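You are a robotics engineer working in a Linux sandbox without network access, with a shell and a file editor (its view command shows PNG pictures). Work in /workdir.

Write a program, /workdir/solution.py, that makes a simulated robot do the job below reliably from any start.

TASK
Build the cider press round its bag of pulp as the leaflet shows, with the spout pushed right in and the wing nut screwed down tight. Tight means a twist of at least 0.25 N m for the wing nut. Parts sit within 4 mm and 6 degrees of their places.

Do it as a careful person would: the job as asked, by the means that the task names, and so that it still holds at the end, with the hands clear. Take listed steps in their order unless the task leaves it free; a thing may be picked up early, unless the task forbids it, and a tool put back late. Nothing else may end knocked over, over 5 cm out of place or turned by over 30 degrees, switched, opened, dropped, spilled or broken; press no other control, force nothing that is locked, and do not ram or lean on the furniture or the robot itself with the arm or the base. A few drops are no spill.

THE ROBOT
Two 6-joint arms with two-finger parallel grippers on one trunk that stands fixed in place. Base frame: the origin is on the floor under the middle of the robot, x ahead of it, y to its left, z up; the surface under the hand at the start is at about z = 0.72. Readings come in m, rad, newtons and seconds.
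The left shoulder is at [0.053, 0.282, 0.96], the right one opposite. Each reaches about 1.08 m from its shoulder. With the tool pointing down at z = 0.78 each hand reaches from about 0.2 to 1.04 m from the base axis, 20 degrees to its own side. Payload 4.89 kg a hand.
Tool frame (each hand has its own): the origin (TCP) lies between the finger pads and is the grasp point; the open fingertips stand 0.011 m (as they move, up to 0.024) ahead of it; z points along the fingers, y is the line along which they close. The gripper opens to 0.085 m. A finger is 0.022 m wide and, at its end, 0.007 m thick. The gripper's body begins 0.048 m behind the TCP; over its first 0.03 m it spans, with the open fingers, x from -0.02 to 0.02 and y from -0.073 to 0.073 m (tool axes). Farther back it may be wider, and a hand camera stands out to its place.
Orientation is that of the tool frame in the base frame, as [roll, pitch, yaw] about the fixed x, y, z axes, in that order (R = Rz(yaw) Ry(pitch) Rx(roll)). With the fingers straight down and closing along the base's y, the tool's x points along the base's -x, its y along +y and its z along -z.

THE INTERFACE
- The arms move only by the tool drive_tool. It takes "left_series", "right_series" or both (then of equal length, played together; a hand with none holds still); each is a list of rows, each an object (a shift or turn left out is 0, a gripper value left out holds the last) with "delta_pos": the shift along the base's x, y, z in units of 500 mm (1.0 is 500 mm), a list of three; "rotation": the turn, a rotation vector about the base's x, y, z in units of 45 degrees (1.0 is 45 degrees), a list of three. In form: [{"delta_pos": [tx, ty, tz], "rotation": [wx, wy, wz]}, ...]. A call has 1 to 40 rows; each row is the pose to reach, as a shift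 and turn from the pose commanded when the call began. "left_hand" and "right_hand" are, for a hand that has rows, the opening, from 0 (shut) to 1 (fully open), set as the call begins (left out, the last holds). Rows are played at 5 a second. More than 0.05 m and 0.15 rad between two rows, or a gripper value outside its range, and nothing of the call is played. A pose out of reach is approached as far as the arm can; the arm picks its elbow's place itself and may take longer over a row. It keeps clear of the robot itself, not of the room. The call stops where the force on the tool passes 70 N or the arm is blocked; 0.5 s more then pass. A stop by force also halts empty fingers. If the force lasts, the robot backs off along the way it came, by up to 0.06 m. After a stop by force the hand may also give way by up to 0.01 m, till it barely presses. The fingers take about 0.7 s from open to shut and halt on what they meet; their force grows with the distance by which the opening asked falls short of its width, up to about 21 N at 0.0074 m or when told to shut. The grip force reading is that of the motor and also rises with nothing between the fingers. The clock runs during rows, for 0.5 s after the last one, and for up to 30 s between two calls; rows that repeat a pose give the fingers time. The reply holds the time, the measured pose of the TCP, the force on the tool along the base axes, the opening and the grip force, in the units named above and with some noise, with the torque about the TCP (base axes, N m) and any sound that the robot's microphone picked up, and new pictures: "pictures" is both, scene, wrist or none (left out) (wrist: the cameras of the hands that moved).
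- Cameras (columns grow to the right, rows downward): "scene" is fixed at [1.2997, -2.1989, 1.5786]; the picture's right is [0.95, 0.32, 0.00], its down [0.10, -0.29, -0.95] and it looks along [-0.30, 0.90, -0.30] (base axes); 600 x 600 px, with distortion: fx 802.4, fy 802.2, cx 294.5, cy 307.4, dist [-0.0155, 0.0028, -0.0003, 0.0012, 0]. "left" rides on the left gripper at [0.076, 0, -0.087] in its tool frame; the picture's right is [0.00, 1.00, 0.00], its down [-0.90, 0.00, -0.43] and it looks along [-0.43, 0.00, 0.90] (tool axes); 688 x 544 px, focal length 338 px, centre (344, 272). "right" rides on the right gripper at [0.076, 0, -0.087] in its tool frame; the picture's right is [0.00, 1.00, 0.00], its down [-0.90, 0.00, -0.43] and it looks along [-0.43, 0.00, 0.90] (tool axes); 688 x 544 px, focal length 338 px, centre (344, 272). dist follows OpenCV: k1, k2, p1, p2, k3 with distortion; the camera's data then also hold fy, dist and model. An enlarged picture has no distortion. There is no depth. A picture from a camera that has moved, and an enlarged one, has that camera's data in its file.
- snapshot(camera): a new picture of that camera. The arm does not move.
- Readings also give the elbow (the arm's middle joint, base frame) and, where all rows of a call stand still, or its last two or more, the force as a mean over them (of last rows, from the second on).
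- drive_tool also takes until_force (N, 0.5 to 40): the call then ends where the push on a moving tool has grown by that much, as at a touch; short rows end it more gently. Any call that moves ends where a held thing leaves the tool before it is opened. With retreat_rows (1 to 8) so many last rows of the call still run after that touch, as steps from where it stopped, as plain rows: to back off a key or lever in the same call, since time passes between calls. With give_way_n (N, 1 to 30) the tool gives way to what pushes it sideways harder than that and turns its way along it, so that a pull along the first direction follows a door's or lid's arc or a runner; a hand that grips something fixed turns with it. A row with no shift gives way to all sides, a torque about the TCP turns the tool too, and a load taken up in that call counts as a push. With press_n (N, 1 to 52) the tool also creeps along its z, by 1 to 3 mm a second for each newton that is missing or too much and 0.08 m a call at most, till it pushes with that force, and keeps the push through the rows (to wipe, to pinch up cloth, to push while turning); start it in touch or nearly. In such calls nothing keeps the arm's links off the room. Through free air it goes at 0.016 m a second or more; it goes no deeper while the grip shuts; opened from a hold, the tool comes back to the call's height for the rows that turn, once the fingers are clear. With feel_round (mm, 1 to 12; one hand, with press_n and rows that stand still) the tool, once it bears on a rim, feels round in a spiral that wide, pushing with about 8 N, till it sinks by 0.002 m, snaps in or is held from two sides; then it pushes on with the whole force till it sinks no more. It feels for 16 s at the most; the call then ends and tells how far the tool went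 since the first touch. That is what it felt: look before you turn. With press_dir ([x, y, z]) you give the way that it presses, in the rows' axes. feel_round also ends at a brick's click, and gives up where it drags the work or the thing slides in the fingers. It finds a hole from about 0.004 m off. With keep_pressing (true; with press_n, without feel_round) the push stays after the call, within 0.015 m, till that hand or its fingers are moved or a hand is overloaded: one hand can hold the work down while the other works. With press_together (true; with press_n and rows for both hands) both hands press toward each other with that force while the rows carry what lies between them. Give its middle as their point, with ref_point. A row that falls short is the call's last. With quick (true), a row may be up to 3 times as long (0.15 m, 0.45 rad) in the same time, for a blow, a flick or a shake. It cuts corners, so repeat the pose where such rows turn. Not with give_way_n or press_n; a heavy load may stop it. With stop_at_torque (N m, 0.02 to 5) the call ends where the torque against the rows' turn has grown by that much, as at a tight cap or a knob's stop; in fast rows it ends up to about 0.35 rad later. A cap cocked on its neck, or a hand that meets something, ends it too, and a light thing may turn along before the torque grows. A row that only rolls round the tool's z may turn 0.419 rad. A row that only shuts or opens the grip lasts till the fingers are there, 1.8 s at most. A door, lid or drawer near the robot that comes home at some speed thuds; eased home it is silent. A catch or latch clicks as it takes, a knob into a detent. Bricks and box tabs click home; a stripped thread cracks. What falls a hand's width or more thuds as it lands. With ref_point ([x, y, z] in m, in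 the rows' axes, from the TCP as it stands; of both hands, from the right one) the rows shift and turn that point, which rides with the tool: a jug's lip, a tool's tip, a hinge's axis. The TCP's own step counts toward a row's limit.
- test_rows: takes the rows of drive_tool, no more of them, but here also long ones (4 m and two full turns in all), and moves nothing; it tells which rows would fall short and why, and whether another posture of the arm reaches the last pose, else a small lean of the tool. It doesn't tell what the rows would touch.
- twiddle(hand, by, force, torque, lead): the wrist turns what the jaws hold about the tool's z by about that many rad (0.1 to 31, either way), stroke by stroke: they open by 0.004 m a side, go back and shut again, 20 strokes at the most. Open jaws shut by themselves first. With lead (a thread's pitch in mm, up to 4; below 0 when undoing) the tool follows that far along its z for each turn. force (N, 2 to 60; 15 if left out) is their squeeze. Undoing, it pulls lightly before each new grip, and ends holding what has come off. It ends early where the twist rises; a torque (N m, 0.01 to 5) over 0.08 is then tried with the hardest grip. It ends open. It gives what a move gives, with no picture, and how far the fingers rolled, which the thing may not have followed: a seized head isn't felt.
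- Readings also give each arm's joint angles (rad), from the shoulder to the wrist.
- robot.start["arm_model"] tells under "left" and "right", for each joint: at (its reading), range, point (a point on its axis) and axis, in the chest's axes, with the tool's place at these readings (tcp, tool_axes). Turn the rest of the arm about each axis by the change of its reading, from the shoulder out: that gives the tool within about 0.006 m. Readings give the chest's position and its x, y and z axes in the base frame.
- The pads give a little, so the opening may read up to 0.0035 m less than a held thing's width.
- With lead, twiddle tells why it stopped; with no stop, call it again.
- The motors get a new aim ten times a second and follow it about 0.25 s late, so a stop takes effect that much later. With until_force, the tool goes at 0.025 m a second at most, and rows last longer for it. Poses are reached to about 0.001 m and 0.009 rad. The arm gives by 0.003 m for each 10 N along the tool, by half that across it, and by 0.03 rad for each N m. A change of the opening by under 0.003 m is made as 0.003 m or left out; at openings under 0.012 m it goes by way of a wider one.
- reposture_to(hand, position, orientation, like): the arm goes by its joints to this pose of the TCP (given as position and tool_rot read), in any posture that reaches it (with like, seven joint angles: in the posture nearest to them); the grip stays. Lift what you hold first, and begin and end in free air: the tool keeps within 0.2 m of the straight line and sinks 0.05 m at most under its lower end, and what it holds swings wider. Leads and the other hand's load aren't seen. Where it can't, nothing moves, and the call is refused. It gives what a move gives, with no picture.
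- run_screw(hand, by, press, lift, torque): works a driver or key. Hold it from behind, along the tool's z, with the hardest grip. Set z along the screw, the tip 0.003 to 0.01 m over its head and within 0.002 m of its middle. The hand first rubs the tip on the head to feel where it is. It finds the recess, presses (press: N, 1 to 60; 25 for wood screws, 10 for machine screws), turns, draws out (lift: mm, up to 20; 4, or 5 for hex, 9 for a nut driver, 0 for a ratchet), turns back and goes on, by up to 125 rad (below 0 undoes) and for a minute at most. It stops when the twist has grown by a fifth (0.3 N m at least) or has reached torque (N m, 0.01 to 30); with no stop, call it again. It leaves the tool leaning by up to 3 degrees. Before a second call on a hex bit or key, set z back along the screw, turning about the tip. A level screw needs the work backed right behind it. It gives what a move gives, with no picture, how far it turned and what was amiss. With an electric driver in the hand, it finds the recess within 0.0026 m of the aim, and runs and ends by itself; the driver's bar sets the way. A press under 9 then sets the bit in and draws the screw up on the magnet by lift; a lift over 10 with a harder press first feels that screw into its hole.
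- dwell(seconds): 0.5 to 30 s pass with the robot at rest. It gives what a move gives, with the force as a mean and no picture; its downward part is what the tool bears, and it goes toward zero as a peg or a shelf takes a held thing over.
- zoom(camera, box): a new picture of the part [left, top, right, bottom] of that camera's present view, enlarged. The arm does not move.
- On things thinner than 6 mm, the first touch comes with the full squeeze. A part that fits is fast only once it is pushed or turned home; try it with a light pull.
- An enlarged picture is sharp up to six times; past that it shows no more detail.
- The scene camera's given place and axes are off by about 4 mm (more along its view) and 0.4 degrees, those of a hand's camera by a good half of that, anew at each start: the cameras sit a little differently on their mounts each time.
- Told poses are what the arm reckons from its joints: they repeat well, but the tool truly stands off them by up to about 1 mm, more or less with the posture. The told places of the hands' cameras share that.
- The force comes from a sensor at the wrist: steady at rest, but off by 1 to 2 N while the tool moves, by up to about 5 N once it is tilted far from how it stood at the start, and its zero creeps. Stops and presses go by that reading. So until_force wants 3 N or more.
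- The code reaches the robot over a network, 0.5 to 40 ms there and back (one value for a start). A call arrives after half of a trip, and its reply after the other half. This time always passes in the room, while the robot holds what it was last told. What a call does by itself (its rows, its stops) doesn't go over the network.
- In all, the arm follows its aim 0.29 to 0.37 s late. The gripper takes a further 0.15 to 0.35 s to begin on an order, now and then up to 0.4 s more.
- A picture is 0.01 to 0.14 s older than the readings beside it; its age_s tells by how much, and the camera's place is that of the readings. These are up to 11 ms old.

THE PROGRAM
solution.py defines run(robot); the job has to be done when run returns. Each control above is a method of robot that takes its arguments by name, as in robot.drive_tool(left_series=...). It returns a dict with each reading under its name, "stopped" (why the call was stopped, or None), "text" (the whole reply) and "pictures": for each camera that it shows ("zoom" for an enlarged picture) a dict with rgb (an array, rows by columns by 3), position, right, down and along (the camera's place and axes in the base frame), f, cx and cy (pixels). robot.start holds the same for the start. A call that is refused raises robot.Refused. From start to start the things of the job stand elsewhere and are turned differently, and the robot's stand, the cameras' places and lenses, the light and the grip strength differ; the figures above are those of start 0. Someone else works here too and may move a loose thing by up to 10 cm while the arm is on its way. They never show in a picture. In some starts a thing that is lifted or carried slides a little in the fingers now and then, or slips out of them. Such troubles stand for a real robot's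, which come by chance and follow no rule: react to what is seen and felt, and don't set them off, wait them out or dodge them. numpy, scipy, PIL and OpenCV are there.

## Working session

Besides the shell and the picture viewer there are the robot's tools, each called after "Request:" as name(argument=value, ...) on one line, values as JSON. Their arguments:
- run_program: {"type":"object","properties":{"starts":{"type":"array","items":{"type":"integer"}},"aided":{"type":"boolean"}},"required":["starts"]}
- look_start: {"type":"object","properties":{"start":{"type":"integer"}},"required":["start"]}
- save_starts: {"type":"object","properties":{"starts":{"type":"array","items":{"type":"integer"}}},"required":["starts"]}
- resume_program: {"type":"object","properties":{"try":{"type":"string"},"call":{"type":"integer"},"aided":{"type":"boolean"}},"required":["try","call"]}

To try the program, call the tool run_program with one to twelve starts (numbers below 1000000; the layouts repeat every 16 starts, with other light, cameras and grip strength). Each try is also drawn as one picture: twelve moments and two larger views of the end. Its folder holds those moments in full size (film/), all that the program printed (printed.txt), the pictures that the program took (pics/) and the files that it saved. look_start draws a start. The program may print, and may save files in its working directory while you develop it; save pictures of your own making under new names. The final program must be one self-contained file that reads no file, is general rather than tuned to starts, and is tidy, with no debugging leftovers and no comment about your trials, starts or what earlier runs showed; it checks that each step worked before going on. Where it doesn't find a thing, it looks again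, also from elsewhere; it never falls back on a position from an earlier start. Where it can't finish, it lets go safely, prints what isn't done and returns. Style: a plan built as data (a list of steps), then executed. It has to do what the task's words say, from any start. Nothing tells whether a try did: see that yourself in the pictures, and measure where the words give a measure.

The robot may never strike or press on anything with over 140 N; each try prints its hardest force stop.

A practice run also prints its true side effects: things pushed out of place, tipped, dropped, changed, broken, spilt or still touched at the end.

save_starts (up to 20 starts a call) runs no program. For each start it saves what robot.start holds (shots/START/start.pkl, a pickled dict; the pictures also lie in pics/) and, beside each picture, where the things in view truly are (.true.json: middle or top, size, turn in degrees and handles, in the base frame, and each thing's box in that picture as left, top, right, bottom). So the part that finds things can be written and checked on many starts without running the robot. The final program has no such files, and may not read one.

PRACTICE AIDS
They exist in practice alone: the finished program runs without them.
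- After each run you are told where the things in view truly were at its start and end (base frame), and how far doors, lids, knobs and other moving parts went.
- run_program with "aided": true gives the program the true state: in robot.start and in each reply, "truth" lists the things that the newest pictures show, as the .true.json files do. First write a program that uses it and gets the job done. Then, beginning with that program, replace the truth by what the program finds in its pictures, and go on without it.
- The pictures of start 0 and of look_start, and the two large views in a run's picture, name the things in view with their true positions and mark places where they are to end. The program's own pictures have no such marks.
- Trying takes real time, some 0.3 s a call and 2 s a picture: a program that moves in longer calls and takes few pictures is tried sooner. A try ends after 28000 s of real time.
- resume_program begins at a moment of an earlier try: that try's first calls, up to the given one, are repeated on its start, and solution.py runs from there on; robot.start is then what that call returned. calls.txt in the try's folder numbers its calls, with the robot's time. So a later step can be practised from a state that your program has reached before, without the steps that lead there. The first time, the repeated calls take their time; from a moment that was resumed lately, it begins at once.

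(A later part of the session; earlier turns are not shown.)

```bash
cd /workdir && cat src/45_kinds.py src/50_bench.py
```

```text
# ---------------------------------------------------------------------------------------------
# How each kind of thing is seen and held
# ---------------------------------------------------------------------------------------------

PAD = 0.008
ANY_TURN = np.arange(24) * np.pi / 12
TILTS = (0.0, 0.25, -0.25, 0.5, -0.5)


@dataclass(eq=False)
class Kind:
    name: str
    shape: Shape                # all that is fitted
    outer: Shape                # what a search looks for
    marks: Optional[Shape]      # what shows the turn of a round thing
    columns: np.ndarray         # its bulk as upright cylinders: x, y, top, radius
    turns: Sequence             # the turns that leave it the same
    width: float = 0.0          # between the fingers on it
    opening: float = 0.0        # between the fingers on their way to it
    grips: Sequence = ()        # tool poses in its frame, the best first
    held: Optional[Shape] = None    # what shows of it in the fingers, if not its shape
    sag: float = 0.003          # how far it may tip against the fingers

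    @property
    def radius(self):
        return (norm(self.columns[:, :2], axis=1) + self.columns[:, 3]).max()

    @property
    def height(self):
        return self.shape.outline[:, 2].max()


def grip_at(x, height, width, yaw=0.0, tilt=0.0):
    """The tool's pose in a part's frame, with the lowest corner of the fingertips at that height."""
    pad_height = height + PAD * np.cos(tilt) + 0.011 * abs(np.sin(tilt))
    return shift(x, 0, pad_height) @ turn(z=yaw) @ turn(y=tilt) @ DOWN @ shift(z=PAD - fingertip(width))


def ring_kind(name, shape, columns, width, tips, tilts=TILTS):
    return Kind(name, shape, shape, None, np.array(columns), ANY_TURN, width, width + 0.016,
                [grip_at(0, tips, width, tilt=tilt) for tilt in tilts])


THE_PAN = Kind('pan', PAN, RIM, PAN._replace(outline=SOCKET),
               np.array([(0, 0, RIM_HEIGHT, RIM_RADIUS), (0, 0, BAG_HEIGHT, 0.066), (0, 0, SPINDLE_HEIGHT, 0.008),
                         *grid([0.121, 0.134], [-0.0105, 0.0, 0.0105], [RIM_HEIGHT], [0.007])]), [0.0],
               SOCKET_WIDTH, 0.052, [grip_at(0.131, RIM_HEIGHT - 0.014, SOCKET_WIDTH, yaw) for yaw in (0, np.pi)])
THE_LEAFLET = Kind('leaflet', LEAFLET, LEAFLET, None,
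                   np.vstack([grid([-0.613 * top], span(0.2, 0.025), [top + 0.015], [0.02])
                              for top in np.arange(0.02, 0.26, 0.028)]), [0.0])
A_RACK = Kind('rack', RACK, RACK, None, grid([-0.027, 0.027], span(0.093, 0.031), [RACK_HEIGHT], [0.024]),
              [0.0, np.pi])
A_STAVE = Kind('stave', STAVE_TOP, STAVE_TOP, None, grid([0], [-0.0085, 0, 0.0085], [STAVE_LENGTH], [0.0055]),
               [0.0, np.pi], STAVE_THICKNESS, 0.030,
               [grip_at(0, STAVE_LENGTH - 0.018, STAVE_THICKNESS, np.pi / 2)], HELD_STAVE)
THE_SPOUT = Kind('spout', SPOUT, SPOUT, None, grid([-0.021, 0, 0.021], [0], [SPOUT_HEIGHT], [0.013]),
                 [0.0], SPOUT_WIDTH, 0.038,
                 [grip_at(-0.0095, 0.0025, SPOUT_WIDTH, yaw, tilt) for tilt in TILTS[:3] for yaw in (0, np.pi)])
THE_HOOP = Kind('hoop', HOOP, BAND, TABS,
                np.vstack([np.c_[dots(0.079, HOOP_HEIGHT, 40), np.full(40, 0.008)],
                           grid([-TAB_RADIUS, TAB_RADIUS], [-0.01, 0, 0.01], [TAB_TOP], [0.004])]),
                [0.0, np.pi], 0.004, 0.024,
                [grip_at(TAB_RADIUS, HOOP_HEIGHT + 0.002, 0.004, yaw) for yaw in (np.pi / 2, -np.pi / 2)], sag=0.05)
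THE_PLATE = ring_kind('plate', PLATE, [(0, 0, 0.014, 0.0667), (0, 0, PLATE_HEIGHT, 0.023)], 0.046, 0.017,
                      (0.55, -0.55))
THE_BLOCK = ring_kind('block', BLOCK, [(0, 0, BLOCK_HEIGHT, 0.027)], 0.054, 0.007)
THE_WASHER = ring_kind('washer', WASHER, [(0, 0, WASHER_HEIGHT, 0.021)], 0.042, 0.003)
THE_NUT = Kind('wing nut', NUT, HUB, WINGS,
               np.array([(0, 0, NUT_HEIGHT, 0.018), *grid(span(0.04, 0.01), [0], [0.036], [0.006])]),
               [0.0, np.pi], 0.036, 0.05,
               [grip_at(0, 0.005, 0.036, yaw, tilt) for tilt in TILTS for yaw in (0.0, 0.35, -0.35, 0.7, -0.7)])
LOOSE_PARTS = (THE_HOOP, THE_PLATE, THE_NUT, THE_BLOCK, THE_WASHER, THE_SPOUT)


class Thing:
    """A thing on the table, in a hand (its pose in the tool's frame) or built in (in the pan's frame)."""

    def __init__(self, kind, pose):
        self.kind, self.pose = kind, pose

    def outline(self, frame=np.eye(4)):
        return apply(frame @ self.pose, self.kind.shape.outline[:, :3])


def settled(picture, kind, guess, doubt, find_turn=False):
    """The pose of an upright thing that is within doubt of the guess."""
    pose = guess
    for half in (doubt, doubt / 4) if doubt > 0.008 else (doubt,):
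        step = max(half / 6, 0.001)
        if kind.marks is None and len(kind.turns) <= 2:
            pose = picture.best(kind.shape, nearby(pose, half, step, 0.12, 0.03), step)
        else:
            pose = picture.best(kind.outer, nearby(pose, half, step), step)
    if find_turn and kind.marks is not None:
        pose = picture.best(kind.marks, turned_copies(picture.fit(kind.outer, pose), 0.02), 0.0015)
    elif find_turn and len(kind.turns) == 1:
        ends = [picture.fit(kind.shape, pose @ turn(z=angle)) for angle in (0, np.pi)]
        pose = picture.best(kind.shape, np.array(ends), 0.0005)
    return picture.fit(kind.shape, pose, reaches=(0.002, 0.0012, 0.0008))


def slid_stave(picture, pads, pose):
    """The pose of a held stave, from the edges that cross a line along its middle in the picture."""
    eye = (inv(pads) @ picture.camera)[:3, 3] * (1, 0, 1)
    rays = np.arange(0.0, 1.0, 0.002)
    middle = eye + 0.2 * np.c_[-np.sin(rays), 0 * rays, np.cos(rays)]
    pixels = picture.project(apply(pads, middle[:, None] + grid([0], span(0.003, 0.0005), [0])))
    profile = np.sqrt(cv2.remap(picture.image, pixels.astype(np.float32), None, cv2.INTER_LINEAR).mean(1))
    change = np.roll(profile, -2, 0) - np.roll(profile, 2, 0)
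    edge = norm(change - median_filter(change, (15, 1)), axis=1) * picture.shows(pixels[:, 0], 10)
    slides = grid(span(0.008, 0.0004), [0], span(0.012, 0.0008), [0], span(0.3, 0.005), [0])
    corners = apply(twist(slides), apply(inv(pads) @ pose, STAVE_CORNERS)) - eye
    angles = np.arctan2(-corners[..., 0], corners[..., 2])
    # The narrow side, between the first two corners, has no edge across it.
    crossed = np.interp(angles[:, :2] + (0.01, -0.01), rays, np.cumsum(np.maximum(edge - 1, 0)))
    merit = (np.interp(angles, rays, edge / (edge + 1)) @ (1.5, 1, 1, 1) - np.minimum(np.diff(crossed)[:, 0], 1)
             - 0.12 * np.log1p(norm(slides / (0.001, 1, 0.001, 1, 0.008, 1), axis=1) ** 2))
    return pads @ twist(slides[merit.argmax()]) @ inv(pads) @ pose


def in_fingers(picture, kind, tool, gripped):
    """The pose of a held thing, which may have slid or tipped since it was gripped, and how well that fits."""
    shape, pads = kind.held or kind.shape, tool @ shift(z=fingertip(kind.width) - PAD)
    freedom = np.array([0.001, 0.0005, 0.001, kind.sag, 0.02, 0.01])
    reaches = (0.004, 0.002, 0.001) if kind is THE_HOOP else (0.0015, 0.001, 0.0005)
    if kind is A_STAVE:
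        pose = slid_stave(picture, pads, tool @ gripped)
        pose = picture.fit(shape, pose, freedom * (0.01, 1, 0.01, 1, 0.01, 0.1), reaches[1:], pads, 0.0005)
        log('fingers', kind.name, picture.support(shape, pose, 0.0006), 0.0, *[six(inv(pads) @ pose @ inv(tool @ gripped) @ pads)] * 2)  #DEV
        return pose, picture.support(shape, pose, 0.0006)
    slid = kept = picture.fit(shape, tool @ gripped, freedom, reaches, pads, 0.0005)
    for reach, step, tip, tip_step in ((0.015, 0.0015, 0.6, 0.04), (0.0025, 0.0005, 0.04, 0.01)):
        slides = twist(grid(span(reach, step), [0], span(reach, step), [0], span(tip, tip_step), [0]))
        slid = picture.best(shape, pads @ slides @ inv(pads) @ slid, step)
    slid = picture.fit(shape, slid, freedom * (3, 1, 3, 1, 3, 1), reaches, pads, 0.0003)
    fits = picture.support(shape, kept, 0.0003), picture.support(shape, slid, 0.0003)
    log('fingers', kind.name, *fits, *[six(inv(pads) @ pose @ inv(tool @ gripped) @ pads) for pose in (kept, slid)])  #DEV
    return (slid, fits[1]) if fits[1] > 1.15 * fits[0] else (kept, fits[0])


def likeness(picture, kind, pose):
    """From 0 to 1, how well the picture bears out a loose thing at that pose."""
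    tolerance = 0.002 if kind is THE_PAN else 0.0006
    return picture.support(kind.outer, pose, tolerance) * picture.colour_match(kind.outer, pose, True)


# ---------------------------------------------------------------------------------------------
# The table: where things are, and how the hands get about over them
# ---------------------------------------------------------------------------------------------

LOOKOUTS = [(0.58, -0.33), (0.58, 0.2), (0.42, -0.25), (0.66, -0.1), (0.42, 0.15), (0.7, -0.55), (0.7, 0.4)]
WORK_AREA = np.arange(0.28, 1.04, 0.004), np.arange(-0.84, 0.64, 0.004)
LEAFLET_LOOKOUTS = [(0.45, -0.3), (0.53, -0.38), (0.45, 0.3), (0.53, 0.38)]
ARM_SPACING = 0.065
# How far the middle of a way may be shifted ahead and to the arm's own side.
DETOURS = [(0.0, 0.0), (0.08, 0.08), (0.12, 0.0), (0.0, 0.12), (-0.08, 0.08), (-0.1, 0.0)]
# Turn about the upright from the arm's bearing, lean towards the shoulder and lean to the side.
CALIBRATION_VIEWS = [(-2.1, 0.1, 0.0), (-1.0, 0.35, 0.25), (0.1, -0.1, -0.15), (1.2, 0.35, -0.25), (2.2, 0.1, 0.15)]


class Bench:
    """What is known of the things on the table, and safe ways between them."""

    def __init__(self, robot):
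        self.robot = robot
        self.hands = [Hand(robot, side) for side in ('left', 'right')]
        self.table = NOMINAL_TABLE
        self.things, self.built = [], []
        self.ground, self.lost = None, set()

    def known(self, kind):
        return [thing for thing in self.things if thing.kind is kind]

    @property
    def pan(self):
        return self.known(THE_PAN)[0]

    def other(self, hand):
        return self.hands[hand is self.hands[0]]

    def nearest_hand(self, place):
        return min(self.hands, key=lambda hand: (hand.load is not None, norm(hand.base[:2] - place[:2])))

    def columns(self, ignore=()):
        columns = [moved_balls(thing.pose, thing.kind.columns) for thing in self.things if thing not in ignore]
        columns += [moved_balls(self.pan.pose @ thing.pose, thing.kind.columns)
                    for thing in self.built if thing not in ignore]
        return np.vstack([np.empty((0, 4))] + columns)

    def gaps(self, points, radius=0.0, ignore=()):
        """How far level discs of that radius round the points are from the nearest thing."""
        columns = self.columns(ignore)
        across = cdist(points[:, :2], columns[:, :2]) - columns[:, 3] - radius
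        return np.hypot(np.maximum(across, 0), np.maximum(points[:, 2:] - columns[:, 2], 0)).min(1, initial=1.0)

    def room(self, tools, width, load=None, ignore=()):
        """The least gap between the things and a gripper, with its load, at these tool poses."""
        tools = np.array(tools)
        balls = moved_balls(tools, gripper_balls(width))
        room = (self.gaps(balls[:, :3], ignore=ignore) - balls[:, 3]).min()
        if load is not None:
            room = min(room, self.gaps((tools @ load.pose)[:, :3, 3], load.kind.radius, ignore).min())
        return room

    @staticmethod
    def apart(first, second):
        """The gap between two bodies given as balls."""
        return (cdist(first[:, :3], second[:, :3]) - first[:, 3:] - second[:, 3]).min()

    def route(self, hand, target, width=None):
        """The corners of a free way up, over and down to the target, as high as the reach allows, or None."""
        opening = hand.width if width is None else max(width, hand.width)
        needed = min(0.012, self.room([hand.aim, target], opening, hand.load) - 0.002)
        hanging = 0.03 if hand.load is None else max(0.03, hand.load.pose[2, 3])
        bystander = self.other(hand).body(self.other(hand).aim)
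        spacing = min(ARM_SPACING, self.apart(hand.body(hand.aim), bystander)) - 0.01
        heights = self.table + hanging + np.arange(SPINDLE_HEIGHT + 0.04, 0.0, -0.03)
        for turned, (ahead, outward), height in product((0.5, 0.0, 0.99), DETOURS, heights):
            corners = [hand.raised(hand.aim, height), hand.raised(target, height), target]
            if (turned, ahead, outward) != (0.5, 0.0, 0.0):
                across = hand.way(*corners[:2])
                middle = across[len(across) // 2][:3, 3] + (ahead, outward * np.sign(hand.base[1]), 0)
                corners.insert(1, pose_of(across[int(len(across) * turned)][:3, :3], middle))
            poses = hand.path(corners, 0.015)
            if (self.room(poses, opening, hand.load) > needed and hand.ease(*poses[1::3]) > -0.1
                    and all(self.apart(hand.body(pose), bystander) > spacing for pose in poses[1::3])):
                return corners
        return None

    def travel(self, hand, target, width=None, alone=True):
        """Take the hand to the target; alone parks the other hand first."""
        other = self.other(hand)
        if alone and norm(other.aim[:3, 3] - other.home[:3, 3]) > 0.02:
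            if self.route(other, other.home) is None:
                self.travel(hand, hand.home, alone=False)
            self.travel(other, other.home, alone=False)
        corners = self.route(hand, target, width)
        if corners is None:
            raise Setback(f'there is no free way for the {hand.side} hand')
        hand.move(*corners, width=width)

    def park(self):
        inner = min(self.hands, key=lambda hand: hand.aim[0, 3])
        self.travel(inner, inner.home)

    def find_leaflet(self):
        """Find the leaflet, so that the hands can keep off it."""
        for x, y in LEAFLET_LOOKOUTS:
            hand, side = self.nearest_hand(np.array([x, y])), np.sign(y)
            self.travel(hand, shift(x, y, self.table + 0.55) @ turn(z=side * np.pi / 2) @ DOWN, FULL_OPENING)
            picture = hand.look()
            poses = nearby(shift(x, y + side * 0.22, self.table), 0.28, 0.008, 0.2, 0.04)
            likely = poses[np.argsort(-picture.scores(LEAFLET, poses, 0.005))[:60:4]]
            pose = max((picture.fit(LEAFLET, guess, reaches=(0.008, 0.004, 0.002)) for guess in likely),
                       key=lambda pose: picture.support(LEAFLET, pose, 0.003))
            log('leaflet', picture.support(LEAFLET, pose, 0.003), six(pose))  #DEV
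            mark(picture, LEAFLET, pose, 'leaflet')  #DEV
            if picture.support(LEAFLET, pose, 0.003) > 0.6:
                return self.things.append(Thing(THE_LEAFLET, pose))
        raise Setback('the leaflet could not be found')

    def survey(self, *kinds):
        """Find things of these kinds afresh, from one lookout after another."""
        old = [thing for thing in self.things if thing.kind in kinds]
        wanted = list(kinds) + [A_RACK] * (A_RACK in kinds)
        for x, y in LOOKOUTS:
            hand = self.nearest_hand(np.array([x, y]))
            lookout = hand.raised(shift(x, y, self.table) @ DOWN, self.table + 0.5)
            if norm(lookout[:2, 3] - (x, y)) > 0.15:
                continue
            self.travel(hand, lookout, None if hand.load else FULL_OPENING)
            picture = hand.look()
            for kind in list(wanted):
                thing = self.spot(hand, picture, kind, old)
                if thing is not None:
                    self.things = [kept for kept in self.things if kept.kind is not kind or kept not in old]
                    self.things.append(thing)
                    wanted.remove(kind)
            if not wanted:
                return
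        raise Setback('the ' + ' and the '.join(kind.name for kind in wanted) + ' could not be found')

    def spot(self, hand, picture, kind, ignore):
        """Search the picture for a thing of that kind, and confirm it in an enlarged picture."""
        places = grid(*WORK_AREA, [self.table])
        places = places[picture.shows(picture.project(places), 10)]
        turn_step = None if kind.marks is not None or len(kind.turns) > 2 else 0.007 / kind.radius
        taken = [thing for thing in self.things if thing not in ignore]
        for thing in taken:
            for x, y, _, radius in moved_balls(thing.pose, thing.kind.columns):
                places = places[np.hypot(places[:, 0] - x, places[:, 1] - y) > radius + 0.008]
        for merit, guess in sorted(search(picture, kind.outer, places, turn_step), key=lambda found: -found[0]):
            thing = Thing(kind, guess)
            if merit < 0.3 or not picture.shows(picture.project(thing.outline())).all():
                continue
            close = hand.look(apply(guess, np.vstack([dots(kind.radius, 0.0), dots(kind.radius, kind.height)])))
            thing.pose = settled(close, kind, guess, 0.004, find_turn=True)
            log('spot', kind.name, hand.side, merit, likeness(close, kind, thing.pose), close.colour_match(kind.outer, thing.pose, True), close.support(kind.shape, thing.pose), six(thing.pose))  #DEV
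            mark(close, kind.shape, thing.pose, kind.name)  #DEV
            if likeness(close, kind, thing.pose) > (0.33 if kind in (THE_PAN, A_RACK) else 0.45):
                return thing
        return None

    def pan_view(self, hand, yaw=0.0, lean_in=0.1, lean_aside=0.0):
        """A tool pose from which the whole pan shows above the fingers."""
        centre = shift(*self.pan.pose[:2, 3], self.table + RIM_HEIGHT)
        views = [centre @ turn(z=hand.bearing(centre)) @ turn(lean_aside, -lean_in - more) @ turn(z=yaw) @ DOWN
                 @ shift(-0.01, 0, -0.25 / np.cos(lean_in + more) ** 0.5) for more in np.arange(0, 0.6, 0.05)]
        return next((view for view in views if hand.ease(view) > 0.1), None)

    def view_pan(self, hand):
        """Look at the pan from above, and search for it if it is not where it was."""
        for _ in range(3):
            self.travel(hand, self.pan_view(hand), None if hand.load else FULL_OPENING)
            picture = hand.look(apply(self.pan.pose, dots(0.17, RIM_HEIGHT, 16)))
            pose = settled(picture, THE_PAN, self.pan.pose, 0.02, find_turn=True)
            log('view pan', hand.side, picture.support(RIM, pose), six(pose, self.pan.pose))  #DEV
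            mark(picture, PAN, pose, 'view')  #DEV
            if picture.support(RIM, pose) > 0.4:
                self.pan.pose = pose
                return
            self.survey(THE_PAN)
        raise Setback('the pan cannot be made out')

    def calibrate(self, hand):
        """Find how the camera truly sits on the hand, from views of the pan at several turns and leans."""
        pictures, edges = [], []
        for view in (self.pan_view(hand, *angles) for angles in CALIBRATION_VIEWS):
            if view is None:
                continue
            self.travel(hand, view, FULL_OPENING)
            picture = hand.look(apply(self.pan.pose, dots(0.15, RIM_HEIGHT, 16)))
            offsets = grid(span(0.016, 0.002), span(0.016, 0.002), span(0.012, 0.004), [0], [0], [0])
            pose = picture.best(PAN, self.pan.pose @ twist(offsets), 0.0015)
            pose = picture.fit(RIM, pose, [0.01, 0.01, 0.004, 0.004, 0.004, 1e-5])
            pose = picture.best(PAN, turned_copies(pose, 0.01, 0.08), 0.001)
            pose = picture.fit(PAN, pose, [0.01, 0.01, 0.004, 0.006, 0.006, 0.1], (0.002, 0.001, 0.0007))
            log('cal view', hand.side, picture.support(RIM, pose), picture.support(PAN, pose), six(pose, self.pan.pose))  #DEV
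            if picture.support(RIM, pose) < 0.3:
                self.survey(THE_PAN)
                raise Setback('the pan is not where it was')
            pictures.append(picture)
            edges.append(picture.edges(PAN, pose, 0.0007))
        # The unknowns, in units of their likely sizes: the mount, the pan, and the arm's error at each view.
        sizes = np.array([[0.003] * 3 + [0.005] * 3, [0.02, 0.02, 0.001, 1e-4, 1e-4, 0.1]]
                         + [[0.0002] * 3 + [0.0005] * 3] * len(pictures))
        level = shift(z=self.table - self.pan.pose[2, 3]) @ self.pan.pose

        def errors(unknowns):
            mount, moved, *strays = twist(unknowns.reshape(-1, 6) * sizes)
            misfits = [picture.misfit(found, level @ moved, picture.told @ stray @ mount)
                       for picture, found, stray in zip(pictures, edges, strays)]
            return np.concatenate([softened(np.concatenate(misfits), 0.7), unknowns])

        unknowns = least_squares(errors, np.zeros(sizes.size), max_nfev=40).x.reshape(-1, 6)
        log('cal', hand.side, unknowns[:2] * sizes[:2] * 1000, 'strays', abs(unknowns[2:]).max(0))  #DEV
        if len(pictures) < 3 or abs(unknowns[2:]).max() > 10:
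            self.survey(THE_PAN)
            raise Setback(f'the views of the {hand.side} camera do not agree')
        hand.correction, moved = twist(unknowns[:2] * sizes[:2])
        self.table += moved[2, 3] / 2
        self.pan.pose = shift(*(level @ moved)[:2, 3], self.table) @ turn(z=heading(level @ moved))

    def count_staves(self):
        """Find the racks afresh, and the staves that stand in them."""
        self.survey(A_RACK)
        staves = []
        for rack in self.known(A_RACK):
            hand = self.nearest_hand(rack.pose[:3, 3])
            self.travel(hand, hand.raised(shift(*rack.pose[:3, 3]) @ DOWN, self.table + 0.33), FULL_OPENING)
            picture = hand.look(apply(rack.pose, grid([-0.06, 0.06], [-0.13, 0.13], [0.0, 0.13])))
            rack.pose = settled(picture, A_RACK, rack.pose, 0.024)
            options = []
            for pose in (rack.pose, rack.pose @ turn(z=np.pi)):
                slots = [picture.fit(STAVE_TOP, pose @ shift(x, y, RACK_FLOOR), reaches=(0.0015, 0.0008))
                         for x, y in RACK_SLOTS]
                log('slots', [round(float(picture.support(STAVE_TOP, slot)), 2) for slot in slots])  #DEV
                options.append((pose, [slot for slot in slots if picture.support(STAVE_TOP, slot) > 0.4]))
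            rack.pose, slots = max(options, key=lambda option: len(option[1]))
            mark(picture, STAVE_TOP, slots[0] if slots else rack.pose, 'staves')  #DEV
            staves += [Thing(A_STAVE, slot) for slot in slots]
        self.things = [thing for thing in self.things if thing.kind is not A_STAVE] + staves
```

```bash
cd /workdir && cat src/60_handling.py
```

```text
# ---------------------------------------------------------------------------------------------
# Taking things up and setting them down
# ---------------------------------------------------------------------------------------------

HOVER = 0.07
Choice = namedtuple('Choice', 'rating hand grip pose')


def best_of(choices):
    return max(choices, key=lambda choice: choice.rating)


def anywhere(hand, grip):
    """The rating of a hand and grip for a thing that has no particular place to go."""
    return np.inf


class Handler(Bench):
    """Chooses hands and grips, and watches what they hold."""

    def rating(self, hand, tools, width, rise, ignore=()):
        """Above 0 where the hand can work at these tool poses, and above 1 where it can with ease."""
        room = self.room(tools, width, ignore=ignore)
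        ease = hand.ease(*tools, shift(z=rise) @ tools[0]) if room > 0 else -1
        if ease <= 0:
            return -1
        space = self.apart(hand.body(shift(z=rise) @ tools[0]), self.other(hand).parked) - ARM_SPACING
        if space <= 0:
            return -1
        return min(ease / 0.25, room / 0.006, space / 0.06, 1) + 0.1 * min(ease, 1) + 3 * min(room, 0.03)

    def best_turn(self, hand, kind, pose, grip, width, rise, ignore=()):
        """Of the turns that leave a thing at that pose the same, the one that suits this grip best."""
        poses = [pose @ turn(z=angle) for angle in kind.turns]
        return best_of(Choice(self.rating(hand, [pose @ grip], width, rise, ignore), hand, grip, pose)
                       for pose in poses)

    def best_pick(self, hand, thing, grip):
        return self.best_turn(hand, thing.kind, thing.pose, grip, thing.kind.opening, HOVER, [thing])

    def choose(self, thing, suits):
        """The hand and grip for a thing; suits(hand, grip) rates them for where it is going."""
        choices = []
        for grip in thing.kind.grips:
            for hand in self.hands:
                pick = self.best_pick(hand, thing, grip)
                choices.append(pick._replace(rating=min(pick.rating, suits(hand, grip))) if pick.rating > 0 else pick)
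            if best_of(choices).rating > 1:
                break
        return best_of(choices)

    def fetch(self, kind, suits, which=None):
        """Returns a hand that holds a thing of that kind in a way that suits where it is going."""
        for hand in self.hands:
            if hand.load is not None and hand.load.kind is kind:
                if suits(hand, inv(hand.gripped)) > 0:
                    return hand
                self.put_on_table(hand, self.free_pose(hand))
        if not self.known(kind):
            self.find_again(kind)
        thing = self.known(kind)[0] if which is None else which()
        choice = self.choose(thing, suits)
        log('choice', kind.name, choice.rating, choice.hand.side, six(choice.grip @ inv(DOWN)), six(choice.pose))  #DEV
        if choice.rating <= 0:
            self.pass_on(thing, suits)
            return self.fetch(kind, suits, which)
        self.take(thing, choice)
        return choice.hand

    def find_again(self, kind):
        if kind is A_STAVE:
            self.count_staves()
        else:
            self.survey(kind)

    def take(self, thing, choice):
        """Look at the thing from close by, grip it and lift it."""
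        kind, hand, grip = thing.kind, choice.hand, choice.grip
        self.travel(hand, choice.pose @ grip @ shift(z=-HOVER), kind.opening)
        picture = hand.look(apply(choice.pose, np.vstack([kind.shape.outline[:, :3], dots(0.02, kind.height)])))
        pose = settled(picture, kind, choice.pose, 0.004)
        log('close', kind.name, picture.support(kind.outer, pose, 0.0006), six(pose, choice.pose))  #DEV
        mark(picture, kind.shape, pose, 'close ' + kind.name)  #DEV
        if picture.support(kind.outer, pose, 0.0006) < 0.4:
            self.find_again(kind)
            raise Setback(f'the {kind.name} was not where it had been')
        thing.pose = pose
        self.grasp(hand, thing, grip)
        self.things.remove(thing)
        aside = self.way_out(hand)
        hand.move(shift(z=0.004) @ hand.aim, shift(*aside, 0.004) @ hand.aim, shift(*aside, 0.03) @ hand.aim, step=0.01)
        if not hand.holds():
            raise Setback(f'the {kind.name} did not come up with the fingers')

    def grasp(self, hand, thing, grip):
        """From close above the thing, go down round it and shut the fingers."""
        tool = thing.pose @ grip
        hand.move(tool @ shift(z=-0.04))
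        if hand.touch(tool, 6, 0.004):
            hand.move(tool @ shift(z=-HOVER))
            raise Setback(f'the fingers met something on their way to the {thing.kind.name}')
        hand.rest(0.0)
        ahead, _, deeper = (inv(hand.tool) @ tool)[:3, 3]
        hand.load = Thing(thing.kind, shift(ahead, 0, deeper) @ inv(grip))
        hand.gripped = hand.load.pose

    def way_out(self, hand):
        """The least level shift that brings a thing just gripped out from under the pan and its spout."""
        bulk = moved_balls(hand.tool @ hand.load.pose, hand.load.kind.columns)
        below = [thing for thing in self.things if thing is not self.pan]
        shifts = grid(span(0.04, 0.005), span(0.04, 0.005), [0.0])
        for aside in shifts[np.argsort(norm(shifts, axis=1))]:
            if (self.gaps(bulk[:, :3] + aside, bulk[:, 3:], below).min() > 0.003 and not aside.any()
                    or self.gaps((bulk[:, :3] + aside) * (1, 1, 0), bulk[:, 3:]).min() > 0.005
                    and self.room([shift(*aside * share) @ hand.tool for share in (0.5, 1)], hand.width) > 0):
                return aside[:2]
        return np.zeros(2)

    def measure_load(self, hand):
        """See how the load lies in the fingers now."""
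        kind, tool = hand.load.kind, hand.tool
        if not hand.holds():
            raise Setback(f'the {kind.name} is not in the fingers')
        outline = apply(hand.load.pose, (kind.held or kind.shape).outline[:, :3])
        picture = hand.look(apply(tool, np.vstack([outline + (0.02, 0, 0), outline - (0.02, 0, 0)])))
        pose, fit = in_fingers(picture, kind, tool, hand.gripped)
        mark(picture, kind.held or kind.shape, pose, 'held ' + kind.name)  #DEV
        hand.load.pose = inv(tool) @ pose

    def measure_pan(self, hand):
        """Bring the pan's place up to date from where the hand stands; returns whether it showed there."""
        picture = hand.look(apply(self.pan.pose, dots(0.145, RIM_HEIGHT, 16)))
        pose = picture.fit(PAN, self.pan.pose, [0.002, 0.002, 1e-5, 1e-5, 1e-5, 0.01])
        log('pan', hand.side, picture.support(RIM, pose), picture.support(PAN, pose), six(pose, self.pan.pose))  #DEV
        mark(picture, PAN, pose, 'pan')  #DEV
        if picture.support(RIM, pose) > 0.2:
            self.pan.pose = pose
        return picture.support(RIM, pose) > 0.2

    def lower(self, hand, seat, mouth, force=5.0):
        """Lower the load, slowly from mouth above its seat on; returns how far above the seat it stops."""
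        target = seat @ inv(hand.load.pose)
        slow = shift(z=mouth + 0.006) @ target
        if hand.aim[2, 3] < slow[2, 3] + 0.003 or not hand.touch(slow, force, 0.005):
            hand.touch(shift(z=-0.008) @ target, force, 0.0015)
        log('lower', hand.load.kind.name, six(hand.tool @ hand.load.pose, seat), hand.force)  #DEV
        return hand.tool[2, 3] - target[2, 3]

    def let_go(self, hand, rise=HOVER):
        """Open the fingers a little and rise; returns the thing, with its pose in the base frame."""
        thing, hand.load = hand.load, None
        thing.pose = hand.tool @ thing.pose
        hand.rest(thing.kind.width + 0.012)
        hand.move(shift(z=rise) @ hand.aim, step=0.025)
        return thing

    def free_places(self, kind):
        """Places with room for such a thing among those on the table, the handiest for both arms first."""
        places = grid(WORK_AREA[0][::5], WORK_AREA[1][::5], [self.table])
        places = places[[cv2.pointPolygonTest(self.ground, tuple(place[:2]), True) > -0.02 for place in places]]
        gaps = self.gaps(places, kind.radius)
        reach = cdist(places[:, :2], [hand.base[:2] for hand in self.hands]).max(1)
        order = np.argsort(np.maximum(reach, 0.7) - 2 * np.minimum(gaps, 0.06))
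        return places[order[gaps[order] > 0.02]]

    def free_pose(self, hand):
        """Where this hand can set its load down."""
        kind, grip = hand.load.kind, inv(hand.load.pose)
        for place, angle in product(self.free_places(kind), ANY_TURN[::3]):
            if self.rating(hand, [shift(*place) @ turn(z=angle) @ grip], kind.opening, HOVER) > 1:
                return shift(*place) @ turn(z=angle)
        raise Setback(f'there is no free place for the {kind.name}')

    def put_on_table(self, hand, pose):
        self.travel(hand, shift(z=0.04) @ pose @ inv(hand.load.pose))
        self.measure_load(hand)
        hand.move(shift(z=0.03) @ pose @ inv(hand.load.pose))
        self.lower(hand, pose, 0.002)
        thing = self.let_go(hand)
        thing.pose = shift(*thing.pose[:2, 3], pose[2, 3]) @ turn(z=heading(thing.pose))
        self.things.append(thing)

    def clear_round(self, thing):
        """Move aside a loose part that keeps the fingers from this thing."""
        for part in sorted(self.things, key=lambda part: norm(part.pose[:2, 3] - thing.pose[:2, 3])):
            if part.kind in LOOSE_PARTS and 0 < norm(part.pose[:2, 3] - thing.pose[:2, 3]) < part.kind.radius + 0.1:
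                pick = self.choose(part, anywhere)
                if pick.rating > 0:
                    log('NOTE clear', part.kind.name)  #DEV
                    self.take(part, pick)
                    return self.put_on_table(pick.hand, self.free_pose(pick.hand))
        self.find_again(thing.kind)
        raise Setback(f'no hand can get at the {thing.kind.name}')

    def pass_on(self, thing, suits):
        """Move a thing to a place on the table from where a hand can take it in a way that suits."""
        kind = thing.kind
        pick = self.choose(thing, anywhere)
        if pick.rating <= 0:
            return self.clear_round(thing)
        takers = [(hand, grip) for grip in kind.grips for hand in self.hands if suits(hand, grip) > 0]
        if takers:
            for place, angle in product(self.free_places(kind)[:40], ANY_TURN[::2]):
                there = Thing(kind, shift(*place) @ turn(z=angle))
                if (self.rating(pick.hand, [there.pose @ pick.grip], kind.opening, HOVER, [thing]) > 1
                        and any(self.best_pick(hand, there, grip).rating > 1 for hand, grip in takers)):
                    self.take(thing, pick)
                    return self.put_on_table(pick.hand, there.pose)
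        self.find_again(kind)
        raise Setback(f'no hand can bring the {kind.name} to its place')
```

```bash
cd /workdir && cat src/70_job.py
```

```text
# ---------------------------------------------------------------------------------------------
# The steps of the leaflet
# ---------------------------------------------------------------------------------------------

SPOUT_SEAT = shift(SOCKET_MOUTH + SPOUT_LENGTH / 2 - SOCKET_DEPTH, 0, SPOUT_FLOOR) @ turn(z=np.pi)
SPOUT_RUN = SOCKET_DEPTH + 0.006
STAVE_TOPS = POCKET_FLOOR + STAVE_LENGTH
HOOP_SEAT = shift(z=STAVE_TOPS - 0.015) @ turn(z=np.pi / 2)
BASKET = [Thing(THE_SPOUT, SPOUT_SEAT)] + [Thing(A_STAVE, pocket(number)) for number in range(POCKET_COUNT)]
# Shifts and turns of the pan that keep it near its place, the smallest first.
PAN_SLIDES = sorted((way for way in grid(span(0.04, 0.02), span(0.04, 0.02), [0], [0], [0], span(0.45, 0.15))
                     if norm(way[:2]) < 0.045), key=lambda way: norm(way * (1, 1, 1, 1, 1, 0.08)))
# How fingers can stand against the rim: their angle round it from across the socket, and their lean out and aside.
BRACES = sorted(product((0.0, 0.2, -0.2, 0.4, -0.4), (0.1, 0.35, 0.6), (0.0, 0.3, -0.3)),
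                key=lambda brace: abs(np.array(brace)) @ (0.8, 0.1, 0.1))
NUT_TWIST, MOST_STROKES = 0.38, 20
NUT_START = shift(z=SPINDLE_HEIGHT - 0.0047)
# Shifts to try, one after another, where a part lands on the edge of its seat.
NUDGES = [(0, 0), (0, 0), (0.0015, 0), (-0.0015, 0), (0, 0.0015), (0, -0.0015)]


class Job(Handler):
    def find_pan(self):
        self.survey(THE_PAN)

    def calibrate_camera(self, side):
        self.calibrate(next(hand for hand in self.hands if hand.side == side))

    def find_parts(self):
        self.count_staves()
        if len(self.known(A_STAVE)) != POCKET_COUNT:
            raise Setback(f'only {len(self.known(A_STAVE))} staves were found')
        self.survey(*LOOSE_PARTS)
        self.ground = cv2.convexHull(np.float32([thing.pose[:2, 3] for thing in self.things]))

    # The spout

    def spout_tools(self, grip):
        return [self.pan.pose @ shift(out) @ SPOUT_SEAT @ grip for out in (SPOUT_RUN, 0.008)]

    def backstop(self, pusher, tools):
        """How the other hand's shut fingers can best stand against the pan while this one pushes."""
        hand, choices = self.other(pusher), []
        bodies = np.vstack([pusher.body(tool) for tool in (*tools, shift(z=HOVER) @ tools[0])])
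        outward = shift(*self.pan.pose[:3, 0] * -0.01)
        for (angle, lean_out, lean_aside), yaw in product(BRACES, (0, np.pi)):
            tool = (self.pan.pose @ turn(z=np.pi + angle) @ shift(RIM_RADIUS + 0.0015, 0, RIM_HEIGHT - 0.013)
                    @ turn(lean_aside) @ turn(y=lean_out) @ shift(0.011) @ turn(z=yaw) @ DOWN @ shift(z=-fingertip(0)))
            rating = self.rating(hand, [outward @ tool], 0.0, 0.08)
            if rating > 0:
                rating = min(rating, (self.apart(hand.body(tool), bodies) - ARM_SPACING) / 0.03)
            choices.append(Choice(rating * (1 - abs(angle)), hand, None, tool))
            if best_of(choices).rating > 1 - abs(angle):
                break
        return best_of(choices)

    def suits_spout(self, hand, grip):
        tools = self.spout_tools(grip)
        rating = self.rating(hand, tools, SPOUT_WIDTH + 0.012, 0.08, self.known(THE_SPOUT))
        lying = (self.pan.pose @ shift(SPOUT_RUN) @ SPOUT_SEAT)[:3, 3] + self.pan.pose[:3, 0] * 0.021
        if self.gaps(lying[None], 0.013, self.known(THE_SPOUT))[0] < 0.004:
            return -1
        return min(rating, self.backstop(hand, tools).rating) if rating > 0 else rating

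    def access(self, pan):
        """Above 0 where, with the pan at that pose, the spout can be put in and the parts near by taken up."""
        trial, moved = copy(self), Thing(THE_PAN, pan)
        trial.things = [moved if thing is self.pan else thing for thing in self.things]
        rating = max(trial.suits_spout(hand, grip) for grip in THE_SPOUT.grips for hand in self.hands)
        for part in (thing for thing in self.things if thing.kind in LOOSE_PARTS):
            if rating > 0 and norm(part.pose[:2, 3] - pan[:2, 3]) < 0.3:
                trial.things, trial.built = [moved, part], [] if part.kind is THE_SPOUT else BASKET
                rating = min(rating, max(0.01, trial.choose(part, anywhere).rating))
        return rating

    def make_room(self):
        """If things are too close to the pan, slide it a little way by its socket."""
        start = self.pan.pose
        choices = [Choice(self.access(start) + 0.4, None, None, start)]
        for way in twist(PAN_SLIDES):
            if best_of(choices).rating > 0.6:
                break
            bulk = moved_balls(start @ way, THE_PAN.columns)
            if self.gaps(bulk[:, :3] * (1, 1, 0), bulk[:, 3:], [self.pan]).min() > 0.002:
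                pick = best_of(Choice(self.rating(hand, [start @ grip, start @ way @ grip], THE_PAN.opening, HOVER,
                                                  [self.pan]), hand, grip, way)
                               for hand in self.hands for grip in THE_PAN.grips if hand.load is None)
                if pick.rating > 0:
                    choices.append(pick._replace(rating=min(pick.rating + 0.4, self.access(start @ way))))
        rating, hand, grip, way = best_of(choices)
        if rating <= 0:
            raise Setback('there is no room in front of the socket')
        if hand is not None:
            log('NOTE room', rating, hand.side, six(way))  #DEV
            self.slide_pan(hand, grip, way)

    def slide_pan(self, hand, grip, way):
        self.view_pan(hand)
        self.travel(hand, self.pan.pose @ grip @ shift(z=-0.045), THE_PAN.opening)
        if hand.touch(self.pan.pose @ grip, 6, 0.004):
            raise Setback('the fingers met something on their way to the socket')
        hand.rest(0.0)
        hand.play(hand.way(hand.aim, self.pan.pose @ way @ grip, 0.002, 0.015), until_force=30)
        log('slid', hand.force, hand.width)  #DEV
        self.pan.pose = shift(*(hand.tool @ inv(grip))[:2, 3], self.table) @ turn(z=heading(hand.tool @ inv(grip)))
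        hand.rest(THE_PAN.opening)
        hand.move(shift(z=HOVER) @ hand.aim)
        self.view_pan(hand)

    def brace_pan(self, pusher):
        """Bring the spout near the socket, and stand the other hand against the pan from the opposite side."""
        self.view_pan(self.other(pusher))
        tools = self.spout_tools(inv(pusher.load.pose))
        stop, outward = self.backstop(pusher, tools), shift(*self.pan.pose[:3, 0] * -0.01)
        log('backstop', stop.rating, six(stop.pose @ inv(DOWN), self.pan.pose))  #DEV
        moves = [(pusher, shift(z=0.03) @ tools[0], None), (stop.hand, shift(z=0.04) @ outward @ stop.pose, 0.0)]
        inner, outer = sorted(moves, key=lambda move: move[1][0, 3])
        self.travel(*inner)
        self.travel(*outer, alone=False)
        if stop.hand.touch(outward @ stop.pose, 5, 0.004):
            raise Setback('the fingers met something beside the pan')
        stop.hand.touch(inv(outward) @ stop.pose, 4, 0.001)
        log('backstop at', six(stop.hand.tool, stop.pose), stop.hand.force)  #DEV

    def measure_socket(self, hand, doubt):
        """Bring the pan's place up to date from its socket alone; returns the picture."""
        picture = hand.look(apply(self.pan.pose, dots(0.035, RIM_HEIGHT) + (0.145, 0, 0)))
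        slides = self.pan.pose @ twist(grid(span(doubt, 0.0005), span(0.003, 0.0005), *[[0]] * 4))
        pose = picture.fit(THE_PAN.marks, picture.best(THE_PAN.marks, slides, 0.0005),
                           [0.001, 0.002, 1e-5, 1e-5, 1e-5, 1e-3], (0.001, 0.0006), noise=0.0005)
        log('socket', picture.support(THE_PAN.marks, pose), six(pose, self.pan.pose))  #DEV
        mark(picture, THE_PAN.marks, pose, 'socket')  #DEV
        if picture.support(THE_PAN.marks, pose) > 0.5:
            self.pan.pose = pose
        return picture

    def start_spout(self, hand):
        """Bring the spout's end into the mouth of the socket."""
        for aside, up in NUDGES:
            self.measure_load(hand)
            hand.move(self.spout_tools(inv(hand.load.pose))[0])
            self.measure_load(hand)
            self.measure_socket(hand, 0.002)
            start, end = (self.pan.pose @ shift(out, aside, up) @ SPOUT_SEAT @ inv(hand.load.pose)
                          for out in (SPOUT_RUN, SOCKET_DEPTH - 0.007))
            hand.move(start)
            hand.touch(end, 8, 0.001)
            log('start', six(hand.tool, end), hand.force)  #DEV
            if norm(hand.tool[:3, 3] - end[:3, 3]) < 0.004:
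                return
            hand.move(start, step=0.01)
        raise Setback('the spout does not enter its socket')

    def push_spout(self, hand, force):
        """Push the spout home and let go; returns its pose as it is then seen."""
        inward = -self.pan.pose[:3, 0]
        left = (self.pan.pose @ SPOUT_SEAT - hand.tool @ hand.load.pose)[:3, 3] @ inward
        hand.touch(shift(*inward * (left + 0.03)) @ hand.aim, force, 0.001)
        log('pushed', six(hand.tool @ hand.load.pose, self.pan.pose @ SPOUT_SEAT), hand.force @ self.pan.pose[:3, :3], hand.reading['stopped'])  #DEV
        self.let_go(hand)
        picture = self.measure_socket(hand, 0.015)
        slides = self.pan.pose @ SPOUT_SEAT @ twist(grid(span(0.02, 0.0005), *[[0]] * 5))
        pose = picture.fit(SPOUT_END, picture.best(SPOUT_END, slides, 0.0005), [0.01, 0.002, 1e-5, 1e-5, 1e-5, 0.02],
                           (0.001, 0.0006))
        log('spout', six(pose, self.pan.pose @ SPOUT_SEAT), picture.support(SPOUT_END, pose))  #DEV
        mark(picture, SPOUT_END, pose, 'spout in')  #DEV
        if picture.support(SPOUT_END, pose) < 0.4:
            raise Setback('the spout is not in its socket')
        return pose

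    def fit_spout(self):
        self.make_room()
        needed = 0.6 * max(self.suits_spout(hand, grip) for grip in THE_SPOUT.grips for hand in self.hands)
        hand = self.fetch(THE_SPOUT, lambda hand, grip: self.suits_spout(hand, grip) - needed)
        grip, other = inv(hand.gripped), self.other(hand)
        self.brace_pan(hand)
        self.start_spout(hand)
        for force, play in ((26, 0.0015), (34, 0.002), (40, 0.003)):
            pose = self.push_spout(hand, force)
            if (inv(self.pan.pose @ SPOUT_SEAT) @ pose)[0, 3] > -play:
                self.built.append(Thing(THE_SPOUT, SPOUT_SEAT))
                outward = shift(*self.pan.pose[:3, 0] * -0.015)
                other.move(outward @ other.aim, shift(z=0.08) @ outward @ other.aim)
                return self.view_pan(hand)
            self.grasp(hand, Thing(THE_SPOUT, pose), grip)
        raise Setback('the spout does not go right in')

    # Parts that go in from above

    def put_in(self, hand, seat, clear, mouth, play=0.005):
        """Bring the load over its seat in the pan and lower it to within play; all are heights above the seat."""
        self.travel(hand, shift(z=clear) @ self.pan.pose @ seat @ inv(hand.load.pose))
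        for nudge in NUDGES:
            self.measure_load(hand)
            hides_pan = hand.load.kind is THE_PLATE
            if not hides_pan and not self.measure_pan(hand):
                raise Setback('the pan is not where it was')
            place = self.pan.pose @ seat @ shift(*nudge)
            hand.move(shift(z=clear) @ place @ inv(hand.load.pose))
            if abs(self.lower(hand, place, mouth)) < play:
                return
            hand.move(shift(z=clear) @ place @ inv(hand.load.pose), step=0.02)
        raise Setback(f'the {hand.load.kind.name} does not go into its place')

    def build_in(self, kind, seat, clear, mouth, which=None):
        """Fetch a part, set it on its seat from above and see that it sits there."""
        def placing(hand, grip):
            return self.best_turn(hand, kind, self.pan.pose @ seat, grip, kind.width + 0.012, clear)

        hand = self.fetch(kind, lambda hand, grip: placing(hand, grip).rating, which)
        seat = inv(self.pan.pose) @ placing(hand, inv(hand.load.pose)).pose
        self.put_in(hand, seat, clear, mouth)
        self.let_go(hand, max(HOVER, mouth))
        self.confirm(hand, kind, seat)

    def confirm(self, hand, kind, seat):
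        """See that the part just let go sits in its place, if need be from a second viewpoint."""
        for second_look in (False, True):
            if second_look:
                self.view_pan(hand)
            place = self.pan.pose @ seat
            picture = hand.look(apply(place, np.vstack([kind.shape.outline[:, :3], dots(0.02, kind.height)])))
            pose = picture.fit(kind.shape, picture.best(kind.outer, nearby(place, 0.006, 0.001), 0.001),
                               [0.01, 0.01, 0.002, 1e-4, 1e-4, 0.1])
            log('confirm', kind.name, picture.support(kind.outer, pose, 0.0006), six(pose, place))  #DEV
            mark(picture, kind.shape, pose, 'set ' + kind.name)  #DEV
            if picture.support(kind.outer, pose, 0.0006) > 0.45 and norm(difference(pose, place)[:3]) < 0.006:
                return self.built.append(Thing(kind, seat))
        raise Setback(f'the {kind.name} is not in its place')

    def stave_for(self, number):
        """The stave for this pocket, such that all that are left can be reached with their pockets."""
        staves = self.known(A_STAVE)
        bases = [hand.base[:2] for hand in self.hands]
        to_staves = cdist(bases, [stave.pose[:2, 3] for stave in staves])
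        to_pockets = cdist(bases, [(self.pan.pose @ pocket(k))[:2, 3] for k in range(number, POCKET_COUNT)])
        reach = np.maximum(to_pockets[:, :, None], to_staves[:, None, :] - 0.03).min(0)
        return staves[linear_sum_assignment(np.exp(30 * reach[:len(staves)]))[1][0]]

    def set_stave(self, number):
        self.build_in(A_STAVE, pocket(number), STAVE_LENGTH + 0.015, RIM_HEIGHT - POCKET_FLOOR,
                      lambda: self.stave_for(number))

    def set_hoop(self):
        self.build_in(THE_HOOP, HOOP_SEAT, 0.04, 0.018)

    def stack_height(self):
        return BAG_HEIGHT + sum(thing.kind.height for thing in self.built
                                if thing.kind in (THE_PLATE, THE_BLOCK, THE_WASHER))

    def slip_on_spindle(self, kind):
        height = self.stack_height()
        self.build_in(kind, shift(z=height), SPINDLE_HEIGHT - height + 0.015, SPINDLE_HEIGHT - height)

    # The wing nut

    def wound_back(self, hand, pose, grip, turns):
        """Of the nut's turns about its axis, the one from which the wrist has a good stroke."""
        options = [pose @ turn(z=angle) for angle in turns]
        reached = [option for option in options if hand.ease(option @ grip, shift(z=0.04) @ option @ grip) > 0]
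        return min(reached, key=lambda option: abs(hand.roll(option @ grip) - np.pi / 2), default=None)

    def suits_nut(self, hand, grip):
        start = self.wound_back(hand, self.pan.pose @ NUT_START, grip, ANY_TURN)
        if start is None or grip[2, 2] > -0.999:
            return -1
        return self.rating(hand, [start @ grip, start @ turn(z=-np.pi) @ grip], THE_NUT.opening, 0.04)

    def stroke(self, hand):
        """Turn the nut clockwise by a half turn, bearing lightly on it; returns whether it has come tight."""
        start, grip = hand.aim @ hand.load.pose, inv(hand.load.pose)
        near = start[2, 3] - self.table < self.stack_height() + 0.003
        angles = np.arange(0, hand.roll(hand.aim) + np.pi / 2, 0.06 if near else 0.13)
        stopped = hand.play([start @ turn(z=-angle) @ grip for angle in angles], press_n=5, stop_at_torque=0.22)
        log('stroke', six(hand.tool @ hand.load.pose, self.pan.pose), hand.force, hand.moment, hand.width, stopped)  #DEV
        while stopped and hand.roll(hand.aim) > -2.6:
            hand.play([hand.aim @ hand.load.pose @ turn(z=-0.03) @ grip] * 3)
            log('fine', six(hand.tool @ hand.load.pose, self.pan.pose), hand.force, hand.moment, hand.width)  #DEV
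            if hand.moment[2] > NUT_TWIST:
                return True
        return False

    def leave_nut(self, hand):
        """Let go of the nut on the spindle; returns its pose in the pan's frame."""
        pose = inv(self.pan.pose) @ self.let_go(hand, 0.04).pose
        return shift(z=pose[2, 3]) @ turn(z=heading(pose))

    def start_nut(self):
        hand = self.fetch(THE_NUT, self.suits_nut)
        top = self.wound_back(hand, self.pan.pose @ NUT_START, inv(hand.load.pose), ANY_TURN)
        self.put_in(hand, inv(self.pan.pose) @ top, 0.025, 0.005, 0.003)
        self.stroke(hand)
        self.confirm(hand, THE_NUT, self.leave_nut(hand))

    def tighten_nut(self):
        nut, grip = self.built[-1], THE_NUT.grips[0]
        hand = min(self.hands, key=lambda hand: norm(hand.aim[:2, 3] - self.pan.pose[:2, 3]))
        for _ in range(MOST_STROKES):
            pose = self.wound_back(hand, self.pan.pose @ nut.pose, grip, THE_NUT.turns)
            self.travel(hand, shift(z=0.04) @ pose @ grip, THE_NUT.width + 0.014)
            picture = hand.look(apply(pose, dots(0.045, NUT_HEIGHT)))
            seen = picture.fit(NUT, picture.best(WINGS, turned_copies(pose, 0.03, np.pi / 2), 0.001),
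                               [0.002, 0.002, 0.002, 1e-4, 1e-4, 0.1])
            log('nut', picture.support(NUT, seen), six(seen, pose), six(seen, self.pan.pose))  #DEV
            mark(picture, NUT, seen, 'nut')  #DEV
            if picture.support(NUT, seen) < 0.4:
                self.view_pan(hand)
                raise Setback('the wing nut is not where it was left')
            self.grasp(hand, Thing(THE_NUT, self.wound_back(hand, seen, grip, THE_NUT.turns)), grip)
            tight = self.stroke(hand)
            nut.pose = self.leave_nut(hand)
            if tight:
                if nut.pose[2, 3] > self.stack_height() + 0.004:
                    raise Setback('the wing nut binds above the washer')
                return
        raise Setback('the wing nut does not come tight')

    def recover(self):
        """After a setback, lift the hands off whatever they touch, and look for what they have lost."""
        for hand in self.hands:
            if hand.load is not None and not hand.holds():
                self.lost.add(hand.load.kind)
                hand.load = None
            elif hand.load is not None and any(thing.kind is hand.load.kind is THE_NUT for thing in self.built):
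                self.built[-1].pose = self.leave_nut(hand)
            hand.move(hand.raised(hand.aim, min(hand.aim[2, 3] + 0.04, self.table + 0.4)), step=0.02)
        if self.known(THE_PAN):
            self.view_pan(self.nearest_hand(self.pan.pose[:3, 3]))
        for kind in list(self.lost):
            self.find_again(kind)
            self.lost.remove(kind)

    def withdraw(self):
        """Set down what the hands still hold, and take them clear."""
        for hand in self.hands:
            if hand.load is not None and hand.holds():
                self.put_on_table(hand, self.free_pose(hand))
        self.park()


Step = namedtuple('Step', 'aim action arguments', defaults=[()])

PLAN = [
    Step('find the leaflet', Job.find_leaflet),
    Step('find the pan', Job.find_pan),
    *(Step(f'calibrate the {side} camera', Job.calibrate_camera, (side,)) for side in ('right', 'left')),
    Step('find the parts', Job.find_parts),
    Step('push the spout into its socket', Job.fit_spout),
    *(Step(f'stand stave {number + 1} in its pocket', Job.set_stave, (number,)) for number in range(POCKET_COUNT)),
    Step('put the hoop over the staves', Job.set_hoop),
    *(Step(f'slip the {kind.name} on the spindle', Job.slip_on_spindle, (kind,))
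      for kind in (THE_PLATE, THE_BLOCK, THE_WASHER)),
    Step('start the wing nut on the spindle', Job.start_nut),
    Step('screw the wing nut down tight', Job.tighten_nut),
    Step('take the hands clear', Job.park),
]
ATTEMPTS = 5


def succeeds(job, step):
    for attempt in range(ATTEMPTS):
        try:
            if attempt:
                job.recover()
            step.action(job, *step.arguments)
            return True
        except (Setback, job.robot.Refused) as setback:
            print(f'Setback while trying to {step.aim}: {setback}.')
            log('SETBACK', setback)  #DEV
    return False


def run(robot):
    job = Job(robot)
    for index, step in enumerate(PLAN):
        if not succeeds(job, step):
            succeeds(job, Step('let go safely', Job.withdraw))
            print('Not done:', '; '.join(step.aim for step in PLAN[index:]) + '.')
            return
    print('The press is built, and its wing nut is tight.')
```

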